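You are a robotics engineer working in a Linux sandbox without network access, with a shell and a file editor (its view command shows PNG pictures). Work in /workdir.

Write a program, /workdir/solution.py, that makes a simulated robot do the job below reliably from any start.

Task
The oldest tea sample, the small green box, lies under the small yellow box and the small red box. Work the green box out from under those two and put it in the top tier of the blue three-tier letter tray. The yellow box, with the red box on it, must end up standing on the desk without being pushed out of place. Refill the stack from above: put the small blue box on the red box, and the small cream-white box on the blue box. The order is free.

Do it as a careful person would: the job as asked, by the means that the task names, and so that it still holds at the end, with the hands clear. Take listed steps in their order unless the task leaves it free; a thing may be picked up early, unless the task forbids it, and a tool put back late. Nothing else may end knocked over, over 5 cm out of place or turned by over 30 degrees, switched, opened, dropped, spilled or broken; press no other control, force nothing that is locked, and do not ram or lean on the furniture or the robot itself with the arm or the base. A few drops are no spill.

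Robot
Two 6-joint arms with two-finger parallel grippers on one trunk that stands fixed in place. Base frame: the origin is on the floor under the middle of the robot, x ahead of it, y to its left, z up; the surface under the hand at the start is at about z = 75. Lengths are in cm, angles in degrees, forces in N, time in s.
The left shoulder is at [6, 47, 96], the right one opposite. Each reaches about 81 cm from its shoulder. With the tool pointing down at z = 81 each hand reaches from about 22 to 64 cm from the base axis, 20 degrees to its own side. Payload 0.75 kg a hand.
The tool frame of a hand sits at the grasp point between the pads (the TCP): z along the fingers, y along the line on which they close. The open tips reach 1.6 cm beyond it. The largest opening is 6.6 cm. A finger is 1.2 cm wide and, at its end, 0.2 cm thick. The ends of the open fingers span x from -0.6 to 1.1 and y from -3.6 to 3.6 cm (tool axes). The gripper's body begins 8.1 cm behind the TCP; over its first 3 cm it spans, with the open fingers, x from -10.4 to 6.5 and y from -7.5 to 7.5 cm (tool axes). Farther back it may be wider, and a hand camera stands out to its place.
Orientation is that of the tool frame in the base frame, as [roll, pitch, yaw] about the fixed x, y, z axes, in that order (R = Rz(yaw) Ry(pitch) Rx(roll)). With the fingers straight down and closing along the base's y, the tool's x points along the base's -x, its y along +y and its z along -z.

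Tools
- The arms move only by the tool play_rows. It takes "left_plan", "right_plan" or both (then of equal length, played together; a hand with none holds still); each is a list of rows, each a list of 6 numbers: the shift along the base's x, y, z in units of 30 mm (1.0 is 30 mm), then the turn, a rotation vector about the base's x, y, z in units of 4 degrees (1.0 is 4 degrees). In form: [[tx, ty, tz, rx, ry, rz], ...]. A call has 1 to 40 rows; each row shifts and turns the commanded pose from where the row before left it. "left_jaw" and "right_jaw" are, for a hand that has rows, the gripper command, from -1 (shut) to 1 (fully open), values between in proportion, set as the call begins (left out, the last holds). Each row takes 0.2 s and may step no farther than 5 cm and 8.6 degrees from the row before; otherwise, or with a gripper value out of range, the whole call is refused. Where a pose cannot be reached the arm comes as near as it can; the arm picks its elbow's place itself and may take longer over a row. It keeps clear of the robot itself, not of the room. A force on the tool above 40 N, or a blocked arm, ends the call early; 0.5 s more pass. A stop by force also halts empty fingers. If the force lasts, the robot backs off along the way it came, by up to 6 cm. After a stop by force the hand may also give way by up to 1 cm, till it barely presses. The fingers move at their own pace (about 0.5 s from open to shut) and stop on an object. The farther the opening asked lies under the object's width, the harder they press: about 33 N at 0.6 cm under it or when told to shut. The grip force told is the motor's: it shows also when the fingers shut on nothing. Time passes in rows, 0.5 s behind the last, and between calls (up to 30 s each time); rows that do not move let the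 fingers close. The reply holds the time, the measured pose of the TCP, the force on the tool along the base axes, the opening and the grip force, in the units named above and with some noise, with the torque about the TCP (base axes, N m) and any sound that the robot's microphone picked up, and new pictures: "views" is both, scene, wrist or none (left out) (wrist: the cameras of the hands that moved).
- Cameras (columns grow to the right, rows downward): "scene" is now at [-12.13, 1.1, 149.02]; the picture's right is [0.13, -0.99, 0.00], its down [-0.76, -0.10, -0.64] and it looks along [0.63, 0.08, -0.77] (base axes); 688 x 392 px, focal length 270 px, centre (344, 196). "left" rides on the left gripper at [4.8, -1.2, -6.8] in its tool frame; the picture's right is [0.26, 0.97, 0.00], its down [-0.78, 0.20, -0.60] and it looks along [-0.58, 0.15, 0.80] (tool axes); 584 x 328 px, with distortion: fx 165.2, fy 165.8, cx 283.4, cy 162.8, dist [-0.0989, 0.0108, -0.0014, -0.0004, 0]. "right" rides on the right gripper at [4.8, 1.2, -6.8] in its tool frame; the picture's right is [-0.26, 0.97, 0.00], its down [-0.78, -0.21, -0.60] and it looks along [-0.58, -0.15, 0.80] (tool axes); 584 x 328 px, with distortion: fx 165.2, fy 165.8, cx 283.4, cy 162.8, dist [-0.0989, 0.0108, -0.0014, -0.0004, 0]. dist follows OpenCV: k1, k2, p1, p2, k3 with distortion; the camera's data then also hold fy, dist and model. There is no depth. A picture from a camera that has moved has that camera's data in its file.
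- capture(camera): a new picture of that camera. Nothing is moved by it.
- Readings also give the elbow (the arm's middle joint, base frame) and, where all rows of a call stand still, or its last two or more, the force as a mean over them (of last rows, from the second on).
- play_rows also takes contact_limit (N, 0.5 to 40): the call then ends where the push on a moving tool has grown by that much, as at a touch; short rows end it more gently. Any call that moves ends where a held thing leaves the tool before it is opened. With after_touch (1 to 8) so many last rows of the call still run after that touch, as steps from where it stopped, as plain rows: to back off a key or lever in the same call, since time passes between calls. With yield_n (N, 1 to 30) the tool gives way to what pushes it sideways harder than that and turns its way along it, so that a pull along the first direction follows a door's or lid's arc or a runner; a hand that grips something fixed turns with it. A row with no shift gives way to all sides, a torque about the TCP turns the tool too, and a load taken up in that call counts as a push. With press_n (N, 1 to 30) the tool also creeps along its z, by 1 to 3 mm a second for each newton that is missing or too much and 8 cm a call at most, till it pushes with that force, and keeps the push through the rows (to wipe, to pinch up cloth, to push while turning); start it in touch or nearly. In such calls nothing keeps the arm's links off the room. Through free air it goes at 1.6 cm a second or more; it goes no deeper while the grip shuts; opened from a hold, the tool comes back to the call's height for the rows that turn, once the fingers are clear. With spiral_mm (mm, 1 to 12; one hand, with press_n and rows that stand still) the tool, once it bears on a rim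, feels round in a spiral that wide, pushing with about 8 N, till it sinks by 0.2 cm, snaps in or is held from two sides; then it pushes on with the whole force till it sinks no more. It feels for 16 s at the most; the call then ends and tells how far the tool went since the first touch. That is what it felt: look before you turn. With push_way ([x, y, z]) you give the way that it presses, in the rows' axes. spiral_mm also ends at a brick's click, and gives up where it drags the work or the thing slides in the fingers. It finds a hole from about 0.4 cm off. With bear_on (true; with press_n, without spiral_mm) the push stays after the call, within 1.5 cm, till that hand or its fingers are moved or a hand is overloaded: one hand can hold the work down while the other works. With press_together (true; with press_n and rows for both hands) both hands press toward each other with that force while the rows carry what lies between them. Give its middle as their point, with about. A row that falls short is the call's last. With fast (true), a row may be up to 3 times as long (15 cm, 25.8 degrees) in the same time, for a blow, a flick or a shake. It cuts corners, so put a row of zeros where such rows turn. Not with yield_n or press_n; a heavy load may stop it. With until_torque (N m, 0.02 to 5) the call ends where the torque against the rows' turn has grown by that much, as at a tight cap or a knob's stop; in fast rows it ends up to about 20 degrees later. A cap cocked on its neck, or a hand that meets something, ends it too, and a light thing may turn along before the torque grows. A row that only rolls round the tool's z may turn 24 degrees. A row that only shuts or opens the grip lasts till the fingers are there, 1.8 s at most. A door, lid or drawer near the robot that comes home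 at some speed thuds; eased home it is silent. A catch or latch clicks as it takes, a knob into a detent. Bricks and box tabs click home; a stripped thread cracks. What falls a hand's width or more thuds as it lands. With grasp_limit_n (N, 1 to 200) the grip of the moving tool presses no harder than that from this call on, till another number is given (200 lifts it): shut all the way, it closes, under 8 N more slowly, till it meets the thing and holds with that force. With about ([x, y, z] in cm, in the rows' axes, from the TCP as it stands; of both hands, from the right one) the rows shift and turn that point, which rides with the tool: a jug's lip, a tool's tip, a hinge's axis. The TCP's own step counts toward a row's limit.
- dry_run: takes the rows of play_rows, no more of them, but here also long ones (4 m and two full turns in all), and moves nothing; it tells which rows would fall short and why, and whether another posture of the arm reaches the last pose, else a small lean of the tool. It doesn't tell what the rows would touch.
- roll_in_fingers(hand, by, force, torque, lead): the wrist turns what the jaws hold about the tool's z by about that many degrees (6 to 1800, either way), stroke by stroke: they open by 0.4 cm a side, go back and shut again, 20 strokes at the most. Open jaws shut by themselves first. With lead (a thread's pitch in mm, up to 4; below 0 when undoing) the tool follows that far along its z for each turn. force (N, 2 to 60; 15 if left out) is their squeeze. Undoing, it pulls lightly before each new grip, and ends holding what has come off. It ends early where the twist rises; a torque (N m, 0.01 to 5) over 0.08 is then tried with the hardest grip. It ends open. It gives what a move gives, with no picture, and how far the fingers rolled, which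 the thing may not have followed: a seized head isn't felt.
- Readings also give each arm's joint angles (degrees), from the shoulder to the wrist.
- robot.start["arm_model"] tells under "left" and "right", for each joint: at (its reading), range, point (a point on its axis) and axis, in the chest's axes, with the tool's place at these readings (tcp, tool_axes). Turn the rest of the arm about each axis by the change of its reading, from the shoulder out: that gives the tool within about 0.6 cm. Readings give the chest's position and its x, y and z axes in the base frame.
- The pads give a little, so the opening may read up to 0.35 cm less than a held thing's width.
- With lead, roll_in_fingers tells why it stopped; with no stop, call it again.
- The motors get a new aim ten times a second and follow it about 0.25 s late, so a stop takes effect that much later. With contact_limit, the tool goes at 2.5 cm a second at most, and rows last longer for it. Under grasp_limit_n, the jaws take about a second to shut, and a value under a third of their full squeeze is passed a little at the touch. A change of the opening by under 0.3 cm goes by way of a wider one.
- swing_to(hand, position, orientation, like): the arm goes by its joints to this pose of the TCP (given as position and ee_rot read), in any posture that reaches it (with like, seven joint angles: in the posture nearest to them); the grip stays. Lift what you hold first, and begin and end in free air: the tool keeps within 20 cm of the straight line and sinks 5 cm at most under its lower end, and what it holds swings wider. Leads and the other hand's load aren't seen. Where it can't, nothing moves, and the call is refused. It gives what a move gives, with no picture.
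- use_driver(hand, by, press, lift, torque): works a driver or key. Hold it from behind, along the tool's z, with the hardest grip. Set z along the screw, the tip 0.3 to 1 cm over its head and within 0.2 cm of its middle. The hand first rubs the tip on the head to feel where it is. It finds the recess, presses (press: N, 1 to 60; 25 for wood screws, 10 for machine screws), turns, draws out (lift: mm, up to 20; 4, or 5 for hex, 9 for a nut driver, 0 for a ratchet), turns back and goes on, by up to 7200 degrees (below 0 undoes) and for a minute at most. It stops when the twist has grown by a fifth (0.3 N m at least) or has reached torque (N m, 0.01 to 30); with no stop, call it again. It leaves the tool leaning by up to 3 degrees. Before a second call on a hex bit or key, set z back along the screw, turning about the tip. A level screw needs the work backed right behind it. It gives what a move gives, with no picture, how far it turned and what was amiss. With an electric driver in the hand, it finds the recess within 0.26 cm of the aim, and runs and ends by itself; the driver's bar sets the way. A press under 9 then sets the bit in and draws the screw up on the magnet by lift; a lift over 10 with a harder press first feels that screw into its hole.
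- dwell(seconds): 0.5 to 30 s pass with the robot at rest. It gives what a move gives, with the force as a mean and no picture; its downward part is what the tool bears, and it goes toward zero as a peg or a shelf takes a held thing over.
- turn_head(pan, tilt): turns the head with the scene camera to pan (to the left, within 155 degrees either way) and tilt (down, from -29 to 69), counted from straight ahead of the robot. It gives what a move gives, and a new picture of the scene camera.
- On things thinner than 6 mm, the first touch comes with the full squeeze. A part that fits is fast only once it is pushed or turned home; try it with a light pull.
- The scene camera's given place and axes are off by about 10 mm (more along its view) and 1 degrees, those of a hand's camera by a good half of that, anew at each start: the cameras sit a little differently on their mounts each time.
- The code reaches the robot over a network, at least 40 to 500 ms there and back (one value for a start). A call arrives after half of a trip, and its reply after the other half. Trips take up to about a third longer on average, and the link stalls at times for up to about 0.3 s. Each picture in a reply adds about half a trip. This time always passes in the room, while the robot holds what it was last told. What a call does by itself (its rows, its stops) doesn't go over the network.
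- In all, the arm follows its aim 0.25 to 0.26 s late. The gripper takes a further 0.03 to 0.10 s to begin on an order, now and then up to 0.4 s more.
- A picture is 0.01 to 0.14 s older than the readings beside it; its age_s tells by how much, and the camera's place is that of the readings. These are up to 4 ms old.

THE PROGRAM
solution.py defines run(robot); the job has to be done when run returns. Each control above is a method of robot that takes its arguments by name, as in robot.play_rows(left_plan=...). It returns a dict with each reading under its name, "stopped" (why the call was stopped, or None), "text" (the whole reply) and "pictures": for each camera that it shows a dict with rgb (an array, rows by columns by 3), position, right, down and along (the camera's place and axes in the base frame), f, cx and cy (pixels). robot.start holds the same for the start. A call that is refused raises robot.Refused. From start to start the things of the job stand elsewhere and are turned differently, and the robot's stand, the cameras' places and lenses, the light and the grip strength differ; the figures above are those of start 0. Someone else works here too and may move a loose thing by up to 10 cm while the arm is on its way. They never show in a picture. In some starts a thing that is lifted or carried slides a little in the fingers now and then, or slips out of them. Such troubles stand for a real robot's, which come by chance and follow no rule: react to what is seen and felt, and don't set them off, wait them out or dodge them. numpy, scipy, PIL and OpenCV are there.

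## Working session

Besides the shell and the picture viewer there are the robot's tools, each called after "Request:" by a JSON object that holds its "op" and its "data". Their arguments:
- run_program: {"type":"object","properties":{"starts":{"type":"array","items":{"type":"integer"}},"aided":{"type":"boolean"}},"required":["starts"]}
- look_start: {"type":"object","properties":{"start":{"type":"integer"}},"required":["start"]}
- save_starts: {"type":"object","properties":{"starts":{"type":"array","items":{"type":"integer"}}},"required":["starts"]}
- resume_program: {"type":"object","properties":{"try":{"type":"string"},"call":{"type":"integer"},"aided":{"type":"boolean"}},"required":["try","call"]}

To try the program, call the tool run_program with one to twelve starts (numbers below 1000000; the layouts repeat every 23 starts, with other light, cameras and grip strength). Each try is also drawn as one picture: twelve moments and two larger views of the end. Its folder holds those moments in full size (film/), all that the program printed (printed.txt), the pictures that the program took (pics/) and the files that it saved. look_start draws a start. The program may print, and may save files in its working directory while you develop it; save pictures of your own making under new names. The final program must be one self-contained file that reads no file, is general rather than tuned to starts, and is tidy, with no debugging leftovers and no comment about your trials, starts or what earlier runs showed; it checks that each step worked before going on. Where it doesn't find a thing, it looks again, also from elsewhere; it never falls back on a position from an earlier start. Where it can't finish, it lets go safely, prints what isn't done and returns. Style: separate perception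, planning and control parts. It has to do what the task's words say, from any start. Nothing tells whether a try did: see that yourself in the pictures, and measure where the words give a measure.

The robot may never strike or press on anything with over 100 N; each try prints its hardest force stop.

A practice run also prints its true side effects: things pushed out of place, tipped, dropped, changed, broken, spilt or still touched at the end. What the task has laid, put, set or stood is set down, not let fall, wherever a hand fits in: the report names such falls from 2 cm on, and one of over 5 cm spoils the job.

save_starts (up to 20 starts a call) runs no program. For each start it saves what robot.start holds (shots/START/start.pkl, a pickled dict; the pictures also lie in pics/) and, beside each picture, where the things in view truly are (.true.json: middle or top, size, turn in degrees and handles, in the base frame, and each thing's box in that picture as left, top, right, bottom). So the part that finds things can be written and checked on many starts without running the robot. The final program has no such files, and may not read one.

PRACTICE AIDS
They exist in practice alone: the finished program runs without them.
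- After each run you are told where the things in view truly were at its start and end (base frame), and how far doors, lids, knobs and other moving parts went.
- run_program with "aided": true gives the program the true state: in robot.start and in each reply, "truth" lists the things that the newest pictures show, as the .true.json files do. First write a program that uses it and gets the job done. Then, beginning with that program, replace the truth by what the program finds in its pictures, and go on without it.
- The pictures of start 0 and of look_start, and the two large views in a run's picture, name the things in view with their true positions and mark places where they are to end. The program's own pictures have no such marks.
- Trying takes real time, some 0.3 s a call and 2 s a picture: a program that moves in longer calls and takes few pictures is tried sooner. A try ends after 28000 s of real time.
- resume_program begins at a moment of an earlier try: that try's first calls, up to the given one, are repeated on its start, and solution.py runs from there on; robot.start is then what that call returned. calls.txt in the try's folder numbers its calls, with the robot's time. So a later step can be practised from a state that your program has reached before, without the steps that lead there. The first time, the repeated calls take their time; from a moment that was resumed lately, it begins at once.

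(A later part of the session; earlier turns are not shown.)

```bash
cd /workdir && sed -n 88,245p src/b_perception.py
```

```text
        self.stated = frame(picture["position"], Rotation.from_matrix(axes).as_matrix())
        self.pure = colour_maps(self.image)
        # Labels, glare and deep shade take a box's colour away, so grey counts by half.
        self.colours = {name: fit if name in ("white", "dark") else np.maximum(fit, self.pure["grey"] / 2)
                        for name, fit in self.pure.items()}
        self.gradient = [cv2.Sobel(self.image, cv2.CV_32F, *order) / 8 for order in ((1, 0), (0, 1))]
        self.free_depth = np.full(self.image.shape[:2], 1e3, np.float32)

    def pixels(self, local):
        """Projects points given in the camera's own frame."""
        depth = np.maximum(local[..., 2], 0.05)
        x, y = (np.clip(local[..., axis] / depth, -4, 4) for axis in (0, 1))
        k1, k2, p1, p2, k3 = self.dist
        r2 = x * x + y * y
        gain = 1 + r2 * (k1 + r2 * (k2 + r2 * k3))
        bent = np.stack([x * gain + 2 * p1 * x * y + p2 * (r2 + 2 * x * x),
                         y * gain + 2 * p2 * x * y + p1 * (r2 + 2 * y * y)], -1)
        return bent * self.focal + self.centre

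    def project(self, camera, points):
        return self.pixels(apply(inverse(camera), points))

    def mask(self, mount, corners):
        """Notes where, and from what depth on, a convex body on the hand blocks the view."""
        local = apply(inverse(mount), corners)
        depth = np.full_like(self.free_depth, 1e3)
        hull = cv2.convexHull(np.round(self.pixels(local)).astype(np.int32))
        cv2.fillConvexPoly(depth, hull, float(local[:, 2].mean()))
        self.free_depth = np.minimum(self.free_depth, cv2.erode(depth, np.ones((7, 7))))

    def mask_hand(self, mount, opening, boxes=()):
        """Notes anew where the fingers, and the boxes in them, block the view."""
        self.free_depth[:] = 1e3
        for side, sections in itertools.product((-1, 1), itertools.pairwise(FINGER)):
            self.mask(mount, np.array([(x, side * (opening / 2 + y), z) for z, *span in sections
                                       for x in span[:2] for y in span[2:]]))
        for box in boxes:
            self.mask(mount, box.corners())

    def shows(self, camera, points, blockers):
        """Which of the points lie in the picture with nothing known in front of them."""
        local = apply(inverse(camera), points)
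        pixels = self.pixels(local)
        shown = (local[:, 2] > 1) & (pixels > 3).all(1) & (pixels < self.size - 4).all(1)
        shown &= sample(self.free_depth, pixels[:, None])[:, 0] > local[:, 2]
        for thing in blockers:
            shown &= ~thing.hides(camera[:3, 3], points)
        return shown

    def extent(self, camera, thing, blockers):
        """How many pixels across the part of the thing would be that such a picture shows."""
        middle, half = thing.parts[0]
        points = apply(thing.pose, middle + shell(half, half.min() / 1.5))
        pixels = self.project(camera, points[self.shows(camera, points, blockers + [thing])])
        return np.sqrt(cv2.contourArea(cv2.convexHull(pixels.astype(np.float32)))) if len(pixels) > 2 else 0.0


@dataclass
class Guess:
    """A pose as expected: how far it may be off (shift, turn), and the point it would turn about."""
    pose: np.ndarray
    sigma: np.ndarray
    pivot: np.ndarray

    def motion(self, step):
        return twist(step * self.sigma, self.pivot)


def spread(shift, turn):
    return np.repeat([shift, turn], 3).astype(float)


def planar(shift, turn):
    return np.array([shift, shift, 0, 0, 0, turn], float)


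@dataclass
class Match:
    """Edges of a group of things, paired with edges in a picture."""
    points: np.ndarray      # on the things, as they were expected to lie
    pixels: np.ndarray
    normals: np.ndarray
    weights: np.ndarray
    group: Guess
    state: np.ndarray       # errors of the camera and of the group, in units of their sigmas
    support: float = 0.0    # share of the outline in view that the picture bears out
    seen: float = 0.0       # length of outline borne out, in sample points
    missing: tuple = ()     # colours of the things that should show but don't
    doubt: np.ndarray = None

    @property
    def good(self):
        return self.support > 0.55 and self.seen > 10

    @property
    def merit(self):
        return self.support ** 2 * self.seen

    @property
    def motion(self):
        """What takes the group from where it was believed to where it is seen."""
        return self.group.motion(self.state[6:]) @ self.group.pose


class Tracker:
    """Fits the edges of a rigid group of things to one picture."""

    def __init__(self, view, camera, things, group, blockers=()):
        self.view, self.camera, self.things, self.group = view, camera, things, group
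        self.blockers = list(blockers)
        self.random = np.random.default_rng(0)

    def edges(self, state, in_view=True):
        """The camera relative to the unmoved group, and the edge points that it would see."""
        camera = self.camera.motion(state[:6]) @ self.camera.pose
        back = inverse(self.group.motion(state[6:]))
        camera, blockers = back @ camera, [thing.moved(back) for thing in self.blockers]
        found = [thing.edges(camera[:3, 3]) for thing in self.things]
        colours = np.concatenate([[t.colour] * len(f[0]) for t, f in zip(self.things, found)])
        points, along, outward = (np.concatenate(column) for column in zip(*found))
        if in_view:
            keep = self.view.shows(camera, points, self.things + blockers)
        else:
            keep = ~np.any([t.hides(camera[:3, 3], points) for t in self.things + blockers], axis=0)
            local = apply(inverse(camera), points)
            keep &= (local[:, 2] > 1) & (abs(self.view.pixels(local) - self.view.size / 2)
                                         < self.view.size / 2 + 30).all(1)
        return camera, points[keep], along[keep], outward[keep], colours[keep]

    def project_many(self, states, points):
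        eye, group = states[:, :6] * self.camera.sigma, states[:, 6:] * self.group.sigma
        moved = (points - self.group.pivot) @ rot(group[:, 3:]).transpose(0, 2, 1)
        moved += (self.group.pivot + group[:, :3] - eye[:, :3] - self.camera.pivot)[:, None]
        return self.view.pixels(apply(inverse(self.camera.pose),
                                      moved @ rot(eye[:, 3:]) + self.camera.pivot))

    def search(self, widths=(1.3, 1.0, 0.7, 0.5, 0.35, 0.25), count=700):
        """Cross-entropy search for the state whose outline best encloses the things' colours."""
        mean, cover, best = np.zeros(12), np.eye(12) * 1.5, 0.0
        for width in widths:
            camera, points, _, outward, colours = self.edges(mean, in_view=False)
            outline = np.flatnonzero(outward.any(1))
            if len(outline) < 6:
                return mean, 0.0
            outline = outline[::1 + len(outline) // 70]
            points, outward, colours = points[outline], outward[outline], colours[outline]
            depths = apply(inverse(camera), points)[:, 2]
            reach = max(1.3, width * self.view.focal[0] / np.median(depths))
            offsets = outward * (reach * depths / self.view.focal[0])[:, None]
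            known = (self.view.free_depth > depths.min()).astype(np.float32)
            states = self.random.multivariate_normal(mean, cover, count, method="cholesky")
            scores = -0.004 * (states ** 2).sum(1)
            for colour in sorted(set(colours)):
                own = colours == colour
                blurred = cv2.GaussianBlur(self.view.colours[colour], (0, 0), reach / 2)
                inner, outer = (sample(np.dstack([blurred, known]),
                                       self.project_many(states, points[own] + sign * offsets[own]))
                                for sign in (-1, 1))
```

```bash
cd /workdir && cat src/c_planning.py src/d_control.py
```

```text
# ======================================================================================
# Planning
# ======================================================================================

SHOULDER = {"left": np.array([6.0, 47.0, 96.0]), "right": np.array([6.0, -47.0, 96.0])}
UPPER_ARM, FOREARM, HAND_LENGTH = 30.6, 30.0, 20.0
FOREARM_RADIUS = 3.0
LONGEST_REACH = 59.6        # from shoulder to wrist
LOWEST_ELBOW = 101.3        # the shoulder's joint ends there
TOO_DEAR = 9.0              # a plan that costs more is not carried out


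def tool(position, azimuth, tilt):
    """A hand's pose: fingers down, then swung forward by tilt towards the azimuth."""
    return frame(position, rot([0, 0, azimuth]) @ rot([0, 180 - tilt, 0]))


def hand_points(opening):
    """Points on a hand's surface, in the tool frame."""
    depths = np.linspace(FINGER[0, 0], TIP, 13)
    x0, x1, y0, y1 = (np.interp(depths, FINGER[:, 0], column) for column in FINGER.T[1:])
    fingers = [np.c_[x, side * (opening / 2 + y), depths]
               for side in (-1, 1) for x in (x0, (x0 + x1) / 2, x1) for y in (y0, y1)]
    return np.vstack(fingers + [apply(part.pose, shell(part.parts[0][1])) for part in HOUSINGS])


SHOVING_GAP = 2.5
HAND_POINTS, SHOVING_POINTS = hand_points(OPEN), hand_points(SHOVING_GAP)


def clearance(poses, points, obstacles):
    """For each pose, the least distance between the points that ride on it and the obstacles."""
    poses = np.asarray(poses)
    placed = points @ np.swapaxes(poses[..., :3, :3], -1, -2) + poses[..., None, :3, 3]
    return np.min([thing.distance(placed).min(-1) for thing in obstacles], axis=0)


def room_cost(room, wanted=2.5, least=0.6):
    """Nothing where there is ample room, more as it gets tight, and steeply more below the least."""
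    return np.maximum(wanted - room, 0) ** 2 + 40 * np.maximum(least - room, 0)


class Limb:
    """An arm as the planner knows it: its reach, and how its hand lies off its readings."""

    def __init__(self, side):
        self.side = side
        self.error = np.zeros(6)    # a shift in the base frame, a turn in the tool frame

    def as_read(self, poses):
        """The readings at which the hand would truly have these poses."""
        poses = np.array(poses)
        poses[..., :3, 3] -= self.error[:3]
        poses[..., :3, :3] = poses[..., :3, :3] @ rot(-self.error[3:])
        return poses

    def linkage(self, reads):
        """For these readings: the level axis on which shoulder and elbow turn, the elbow, the wrist."""
        shoulder = SHOULDER[self.side]
        out = reads[..., :3, 3] - HAND_LENGTH * reads[..., :3, 2] - shoulder
        span = np.linalg.norm(out, axis=-1, keepdims=True)
        axis = unit(np.cross(UP, out))
        along = np.minimum((span ** 2 + UPPER_ARM ** 2 - FOREARM ** 2) / (2 * span), UPPER_ARM)
        elbow = (along * out + np.sqrt(UPPER_ARM ** 2 - along ** 2) * np.cross(out, axis)) / span
        return axis, shoulder + elbow, shoulder + out

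    def posture(self, poses):
        """For each pose: the reach to spare (cm; negative also near a joint's stop) and the bend
        of the wrist (degrees; a nearly straight wrist is ill controlled)."""
        reads = self.as_read(poses)
        axis, elbow, wrist = self.linkage(reads)
        span = np.linalg.norm(wrist - SHOULDER[self.side], axis=1)
        forearm = unit(wrist - elbow)
        turn = np.stack([np.cross(axis, forearm), axis, forearm], 1) @ reads[:, :3, :3]
        bend = np.degrees(np.arccos(np.clip(turn[:, 2, 2], -1, 1)))
        roll = np.degrees(np.arctan2(turn[:, 1, 2], turn[:, 0, 2]))
        spin = np.degrees(np.arctan2(turn[:, 2, 1], -turn[:, 2, 0]))
        joints = np.min([118 - bend, 130 - abs(roll), 165 - abs(spin)], axis=0) / 5
        return np.min([LONGEST_REACH - span, span - 22, elbow[:, 2] - LOWEST_ELBOW, joints], axis=0), bend

    def forearm_room(self, poses, obstacles):
        """For each pose, the least distance between the forearm and the obstacles."""
        _, elbow, wrist = self.linkage(self.as_read(poses))
        points = np.linspace(elbow, wrist, 12)
        return np.min([thing.distance(points).min(0) for thing in obstacles], axis=0) - FOREARM_RADIUS

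    def cost(self, poses):
        """For each pose, how awkward it is for the arm."""
        spare, bend = self.posture(poses)
        return (0.5 * room_cost(spare, 1.8, 0) + (np.maximum(5 - spare, 0) / 5) ** 2
                + (np.maximum(30 - bend, 0) / 15) ** 2)

    def sweep(self, start, end, pace):
        """Poses from start to end, turning the way round that keeps the wrist off its stop."""
        yaws = []
        for pose in (start, end):
            out = pose[:3, 3] - HAND_LENGTH * pose[:3, 2] - SHOULDER[self.side]
            azimuth = np.degrees(np.arctan2(out[1], out[0]))
            yaws.append(azimuth + wrap(heading(pose) - azimuth))
        turn = yaws[1] - yaws[0]
        step = difference(start, stepped(end, [0, 0, 0, 0, 0, -turn]))
        count = int(max(np.linalg.norm(step[:3]), (np.linalg.norm(step[3:]) + abs(turn)) / 2) / pace) + 1
        return [stepped(stepped(start, step * share), [0, 0, 0, 0, 0, turn * share])
                for share in np.arange(1, count + 1) / count]

    def route(self, start, goal, points, obstacles, pace):
        """Poses from start to goal: up, across and down, no higher than clear passage needs."""
        best = np.inf, None
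        for rises in sorted(itertools.product((0, 3, 6, 10, 15), repeat=2), key=sum):
            if best[0] < 0.03 * sum(rises):
                break
            first, last = (shifted(pose, (0, 0, rise)) for pose, rise in zip((start, goal), rises))
            across = self.sweep(first, last, pace)
            room = min(clearance([first] + across, points, obstacles).min(),
                       self.forearm_room(across, obstacles).min())
            overreach = max(0, -self.posture([first] * (rises[0] > 0) + across)[0].min())
            cost = room_cost(room, 3.5) + 4 * overreach + 0.03 * sum(rises)
            if cost < best[0]:
                best = cost, between(start, first, pace) + across + between(last, goal, pace)
        return best[1]


@dataclass
class Goal:
    """Where a box may be set down: its poses on a base (None for the desk), and their costs."""
    base: str
    poses: np.ndarray
    hovers: np.ndarray      # the box's pose just before each set-down
    costs: np.ndarray

    def origin(self, world):
        return world[self.base].pose if self.base else np.eye(4)


def on_box(base):
    """On top of a box, in line with it as far as the arm allows."""
    turns = np.array([0, -8, 8, -16, 16, -24, 24])
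    poses = np.array([level((0, 0, 2 * BOX[2]), flip + turn) for flip in (0, 180) for turn in turns])
    return Goal(base, poses, frame(3.5 * UP) @ poses, np.tile(np.abs(turns) / 8, 2))


def in_tray():
    """On the floor of the top tier. Far out, the box may touch down with its far edge first."""
    options = []
    for yaw, pitch in itertools.product(range(0, 360, 10), (0, 4, 8, 12)):
        turn = rot([0, 0, yaw]) @ rot([0, pitch, 0])
        extent = np.abs(turn) @ BOX
        for place in itertools.product(np.arange(-7, 7.1), np.arange(-10, 10.1)):
            room = (TIER[:2] - 0.4 - extent[:2] - np.abs(place)).min()
            if room > 1.2:
                options.append((frame((*place, TOP_FLOOR + extent[2]), turn),
                                level((*place, TOP_RIM + BOX[2] + 2.0), yaw), room_cost(room) + (pitch / 10) ** 2))
    return Goal("tray", *map(np.array, zip(*options)))


def on_desk(world, colour, keep_free):
    """On a free part of the desk, from which the box is easily taken up again."""
    middle = np.array([37.0, world["tray"].place[1] - 10, DESK + BOX[2]])
    ways = itertools.product(range(-10, 11, 2), range(-4, 21, 2), (-20, 0, 20, 160, 180, 200))
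    poses = np.array([level(middle + (x, y, 0), yaw) for x, y, yaw in ways])
    room = clearance(poses, BOX_POINTS, world.obstacles(colour) + keep_free)
    costs = room_cost(room, 6.0, 2.5) / 4 + np.linalg.norm(poses[:, :3, 3] - middle, axis=1) / 20
    return Goal(None, poses, frame(3.5 * UP) @ poses, costs)


def plan_set_down(limb, grip, goal, world, colour):
    """The cheapest of the goal's poses for a box with that pose in the hand: its cost and index."""
    hands, hovers = (goal.origin(world) @ poses @ inverse(grip) for poses in (goal.poses, goal.hovers))
    bounds = goal.costs + np.maximum(limb.cost(hands), limb.cost(hovers))
    obstacles = world.obstacles(colour, None if goal.base == "tray" else goal.base)
    order = np.argsort(bounds)[:1200]
    best = np.inf, None
    for chunk in (order[first:first + 60] for first in range(0, len(order), 60)):
        if bounds[chunk[0]] > min(best[0] - 0.15, TOO_DEAR) and best[1] is not None:
            break
        costs = bounds[chunk] + room_cost(clearance(hands[chunk], HAND_POINTS, obstacles), wanted=2.2)
        if costs.min() < best[0]:
            best = costs.min(), chunk[costs.argmin()]
    return best


@dataclass
class Grasp:
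    """A way to take a box by its long sides, from one end (flip 0) or from the other (180)."""
    flip: float
    tilt: float
    back: float     # of the TCP from the box's middle, towards the hand
    up: float
    lean: float     # of the way in

    def pose(self, box, distance=0.0):
        """The hand's pose that far out on its way in."""
        out = distance * rot([0, -self.lean, 0])[:, 2]
        return box.pose @ level((0, 0, 0), self.flip) @ tool(out + (-self.back, 0, self.up), 0, self.tilt)

    def grip(self):
        """The box's pose in the hand."""
        return inverse(tool((-self.back, 0, self.up), 0, self.tilt))

    def entry(self, top=BOX[2]):
        """How far out the fingertips stand just clear of that height over the box's middle."""
        lowest = apply(inverse(self.grip()), HAND_POINTS)[:, 2].min()
        return (top + 0.8 - lowest) / np.cos(np.radians(self.lean))


def plan_grasp(limbs, world, colour, goal, failed=()):
    """The cheapest way to take a box so that it can be set down at the goal: cost, limb, grasp.

    Grasps that are turned like one of the failed poses of a hand cost more."""
    box, obstacles = world[colour], world.obstacles(colour)
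    options = []
    for flip, tilt, back, up in itertools.product((0, 180), range(-20, 51, 10), (-1, 0.5, 1.5, 2.2), (0.7, 1.4)):
        grasp = Grasp(flip, tilt, back, up, tilt / 2)
        path = [grasp.pose(box, distance) for distance in (0, 3, 7)]
        own = (room_cost(clearance(path, HAND_POINTS, obstacles).min(), least=0.9) + ((tilt - 35) / 40) ** 2
               + 0.1 * (back - np.sin(np.radians(tilt))) ** 2 + 0.3 * (up - 0.7)
               + sum(np.linalg.norm(difference(pose, path[0])[3:]) < 15 for pose in failed))
        options += [(own + limb.cost(path).max() + room_cost(limb.forearm_room(path, obstacles).min()), limb, grasp)
                    for limb in limbs]
    best, set_downs = (TOO_DEAR, None, None), {}
    for cost, limb, grasp in sorted(options, key=lambda option: option[0]):
        if cost > best[0] - 0.1:
            break
        key = limb.side, grasp.tilt, grasp.back, grasp.up
        if key not in set_downs:
            set_downs[key] = plan_set_down(limb, grasp.grip(), goal, world, colour)[0]
        if cost + set_downs[key] < best[0]:
            best = cost + set_downs[key], limb, grasp
    return best


def plan_shove(limbs, world, colour, goal, lane=()):
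    """How to slide a box that is hemmed in, or in a lane that must be free, to where it can be taken.

    Returns the limb, the hand's pose with its tips on the box, and the shift; None if there is no way."""
    box, obstacles = world[colour], world.obstacles(colour)
    shifts = np.array([length * rot([0, 0, azimuth])[:, 0]
                       for length in (3, 4.5, 6, 8, 10, 13) for azimuth in range(0, 360, 15)])
    paths = np.array([[shifted(box.pose, share * shift) for share in np.linspace(0, 1, 8)] for shift in shifts])
    rooms = clearance(paths, BOX_POINTS, obstacles)
    costs = 0.3 * np.linalg.norm(shifts, axis=1) + 0.1 * np.maximum(7 - rooms[:, -1], 0) ** 2
    costs[rooms.min(1) < min(rooms[0, 0] - 0.1, 1.5)] = np.inf
    costs[paths[:, -1, 1, 3] < min(world["tray"].place[1] - TIER[1], box.place[1] - 0.1)] = np.inf
    if len(lane):
        costs += [room_cost(box.at(pose).distance(lane).min(), 3.0, 2.0) for pose in paths[:, -1]]
    for index in np.argsort(costs)[:12]:
        shift = shifts[index]
        if costs[index] > 2 * TOO_DEAR or goal and plan_grasp(limbs, world.having(box.at(paths[index, -1])), colour, goal)[0] > 5:
            continue
        options = []
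        for limb, azimuth, tilt in itertools.product(limbs, range(0, 360, 15), (0, 15, 30)):
            hand = tool(box.place + BOX[2] * UP - unit(shift), azimuth, tilt) @ frame((0, 0, -TIP))
            path = [shifted(hand, way) for way in (5 * UP, 0, shift / 2, shift)]
            room = min(clearance(path, SHOVING_POINTS, obstacles).min(), limb.forearm_room(path, obstacles).min())
            options.append((room_cost(room) + limb.cost(path).max() + (tilt / 30) ** 2
                            + abs(hand[:3, 1] @ unit(shift)), limb, hand))
        cost, limb, hand = min(options, key=lambda option: option[0])
        if cost < TOO_DEAR:
            return limb, hand, shift
    return None


def plan_vantages(limb, pose, nearest, points, obstacles, merit):
    """Three poses behind the given one from which a hand may look, the best first."""
    ways = np.array(list(itertools.product(nearest + np.arange(0, 10, 3), (-6, 0, 6), (0, 3))))
    poses = np.array([offset(pose, *way) for way in ways])
    room = np.minimum(clearance(poses, points, obstacles), limb.forearm_room(poses, obstacles))
    costs = (limb.cost(poses) + room_cost(room, 2.5, 1.0) + 0.1 * np.linalg.norm(ways, axis=1)
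             + 0.2 * np.maximum(-10 - poses[:, 1, 3], 0) - [merit(pose) for pose in poses])
    for _ in range(3):
        best = costs.argmin()
        yield poses[best]
        costs += 3 * (np.linalg.norm(ways - ways[best], axis=1) < 5)


# ======================================================================================
# Control
# ======================================================================================

ROW = np.repeat([3.0, 4.0], 3)      # what 1.0 in a row stands for
STILL = [0.0] * 6
SOFTNESS = np.array([0.39, 0.2])    # degrees by which shoulder and elbow trail their aim for each N m
SQUEEZE = 15.0                      # N; the fingers' full force can crush a box


class Trouble(Exception):
    """A step did not work out."""


class Slipped(Trouble):
    """What a hand held has left it."""

    def __init__(self, arm):
        super().__init__(f"the {arm.held.colour} box slipped out of the {arm.side} hand")
        self.arm = arm


class Arm(Limb):
    """One arm. Its poses are true ones, as far as its camera has told them from its readings."""

    def __init__(self, robot, side):
        super().__init__(side)
        self.robot = robot
        self.partner = None
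        self.note(robot.start)
        self.view = View(robot.start["pictures"][side])     # its camera's latest picture
        self.mount = inverse(self.read) @ self.view.stated
        self.calibrated = False
        self.doubt = spread(0.7, 3.0)
        self.load = []      # the box in the fingers and any that stands on it, in the tool frame

    def note(self, reply):
        turn = Rotation.from_euler("xyz", reply[self.side + "_ee_rot"], degrees=True)
        self.read = frame(reply[self.side + "_position"], turn.as_matrix())
        self.opening = reply[self.side + "_width"]
        self.force = np.array(reply.get(self.side + "_mean force", reply[self.side + "_wrist_force"]))

    @property
    def pose(self):
        return frame(self.read[:3, 3] + self.error[:3], self.read[:3, :3] @ rot(self.error[3:]))

    @property
    def held(self):
        return self.load[0] if self.load else None

    @property
    def gripping(self):
        return 2 * BOX[1] - 0.7 < self.opening < 2 * BOX[1] + 0.25

    def holding_at(self, pose):
        """The hand's pose that gives the held box this pose."""
        return pose @ inverse(self.held.pose)

    def parts(self):
        return hand_parts(self.pose, self.opening) + [box.moved(self.pose) for box in self.load]

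    def points(self):
        return np.vstack([HAND_POINTS] + [apply(box.pose, BOX_POINTS) for box in self.load])

    def miss(self, target):
        """How far the hand is from the target: distance and angle."""
        step = difference(self.pose, target)
        return np.linalg.norm(step[:3]), np.linalg.norm(step[3:])

    # ---- its camera

    def snap(self):
        self.view = View(self.send([STILL] * 2, views="wrist")["pictures"][self.side])

    def camera(self):
        return Guess(self.pose @ self.mount, self.doubt, self.pose[:3, 3])

    def correct(self, motion, doubt):
        """Takes in what a picture has told of the hand's true pose."""
        pose = motion @ self.pose
        self.error = np.r_[pose[:3, 3] - self.read[:3, 3], rotvec(self.read[:3, :3].T @ pose[:3, :3])]
        self.doubt = np.maximum(doubt, spread(0.1, 0.4))

    # ---- friction: shoulder and elbow stay put till their aim leads them by enough

    def angles(self, read):
        axis, elbow, wrist = self.linkage(read)
        links = np.array([elbow - SHOULDER[self.side], wrist - elbow])
        upper, fore = np.degrees(np.arctan2(links @ np.cross(axis, UP), links[:, 2]))
        return np.array([upper, fore - upper])

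    def lead(self):
        """How far the aims of shoulder and elbow now lead them, as their torques tell."""
        axis, elbow, wrist = self.linkage(self.read)
        return -SOFTNESS * (np.cross(wrist - [SHOULDER[self.side], elbow], self.force) @ axis) / 100

    def lead_needed(self, read, turn):
        """The lead at which shoulder and elbow turn on that way."""
        reach = np.linalg.norm((self.linkage(read)[2] - SHOULDER[self.side])[:2])
        return SOFTNESS * np.where(turn > 0, (0.6 + 0.03 * reach, 1.4), (-0.8 - 0.06 * reach, -1.9))

    def aim(self, read, lead):
        """The command that leads the joints by so much; never one that would stretch the arm straight."""
        axis, elbow, _ = self.linkage(read)
        shoulder, elbow = (twist(np.r_[0, 0, 0, angle * axis], pivot)
                           for angle, pivot in zip(lead, (SHOULDER[self.side], elbow)))
        aim = shoulder @ elbow @ read
        out = self.linkage(aim)[2] - SHOULDER[self.side]
        return shifted(aim, unit(out) * min(0, LONGEST_REACH + 0.4 - np.linalg.norm(out)))

    # ---- moving

    def send(self, rows, **options):
        try:
            reply = self.robot.play_rows(**{self.side + "_plan": rows}, **options)
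        except self.robot.Refused as refusal:
            raise Trouble(f"the {self.side} arm refused a move: {refusal}") from None
        for arm in (self, self.partner):
            arm.note(reply)
        for arm in (self, self.partner):
            if arm.load and not arm.gripping:
                raise Slipped(arm)
        return reply

    def follow(self, aims, **options):
        """Plays the steps between the aims; returns whether they were stopped early."""
        rows = [(difference(*pair) / ROW).tolist() for pair in itertools.pairwise(aims)] + [STILL] * 2
        for first in range(0, len(rows), 40):
            reply = self.send(rows[first:first + 40], **options)
            if reply["stopped"] or "out of reach" in reply["text"]:
                self.send([STILL] * 3)
                return True
        return False

    def play(self, poses):
        """Moves through the poses, counting from where the hand is and making up for friction.

        Returns whether it was stopped early."""
        path, lead = [self.read] + list(self.as_read(poses)), self.lead()
        aims = [self.aim(self.read, lead)]
        for before, after in itertools.pairwise(path):
            turn = self.angles(after) - self.angles(before)
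            last, lead = lead, np.where(np.abs(turn) > 0.06, self.lead_needed(after, turn), lead)
            if np.abs(lead - last).max() > 0.4:
                aims.append(self.aim(before, lead))
            aims.append(self.aim(after, lead))
            step = difference(before, after)
            growth = spread(0.02, 0.07) * (np.linalg.norm(step[:3]) + np.linalg.norm(step[3:]) / 2)
            self.doubt = np.minimum(self.doubt + growth, spread(0.7, 3.0))
        return self.follow(aims)

    def move(self, target, pace=2.0, within=0.3, tries=3):
        """Moves straight to the target and makes up what the soft joints leave short."""
        stops = 0
        for _ in range(tries):
            stops += self.play(between(self.pose, target, pace))
            distance, angle = self.miss(target)
            if stops > 1 or (distance < within and angle < 6 * within):
                return

    def feel_to(self, target, within=0.25):
        """Moves to the target in stages so short that the soft joints can't press hard on anything.

        Returns False where something holds the hand back."""
        stages = between(self.pose, target, 1.9)
        for stage in stages:
            self.move(stage, pace=0.6, within=within if stage is stages[-1] else 0.45, tries=2)
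            if self.miss(stage)[0] > 0.75:
                return False
        return True

    def touch_down(self, target):
        """Sinks a little past the target, till something bears the hand; returns whether it does."""
        for depth in (0.4, 0.9, 1.4):
            self.move(shifted(target, -depth * UP), pace=0.4, tries=1)
            if self.pose[2, 3] > target[2, 3] - depth + 0.25:
                return True
        return False

    def slide(self, shift, force):
        """Moves over a level surface while pressing down on it."""
        path = [self.read] + between(self.read, shifted(self.read, shift), 0.4)
        self.follow(path, press_n=force, push_way=[0, 0, -1])

    def relax(self):
        """Stops pressing on whatever the hand bears on."""
        self.follow([self.aim(self.read, self.lead()), self.read])

    def set_jaw(self, opening):
        self.send([STILL] * 6, grasp_limit_n=SQUEEZE, **{self.side + "_jaw": 2 * opening / OPEN - 1})
```

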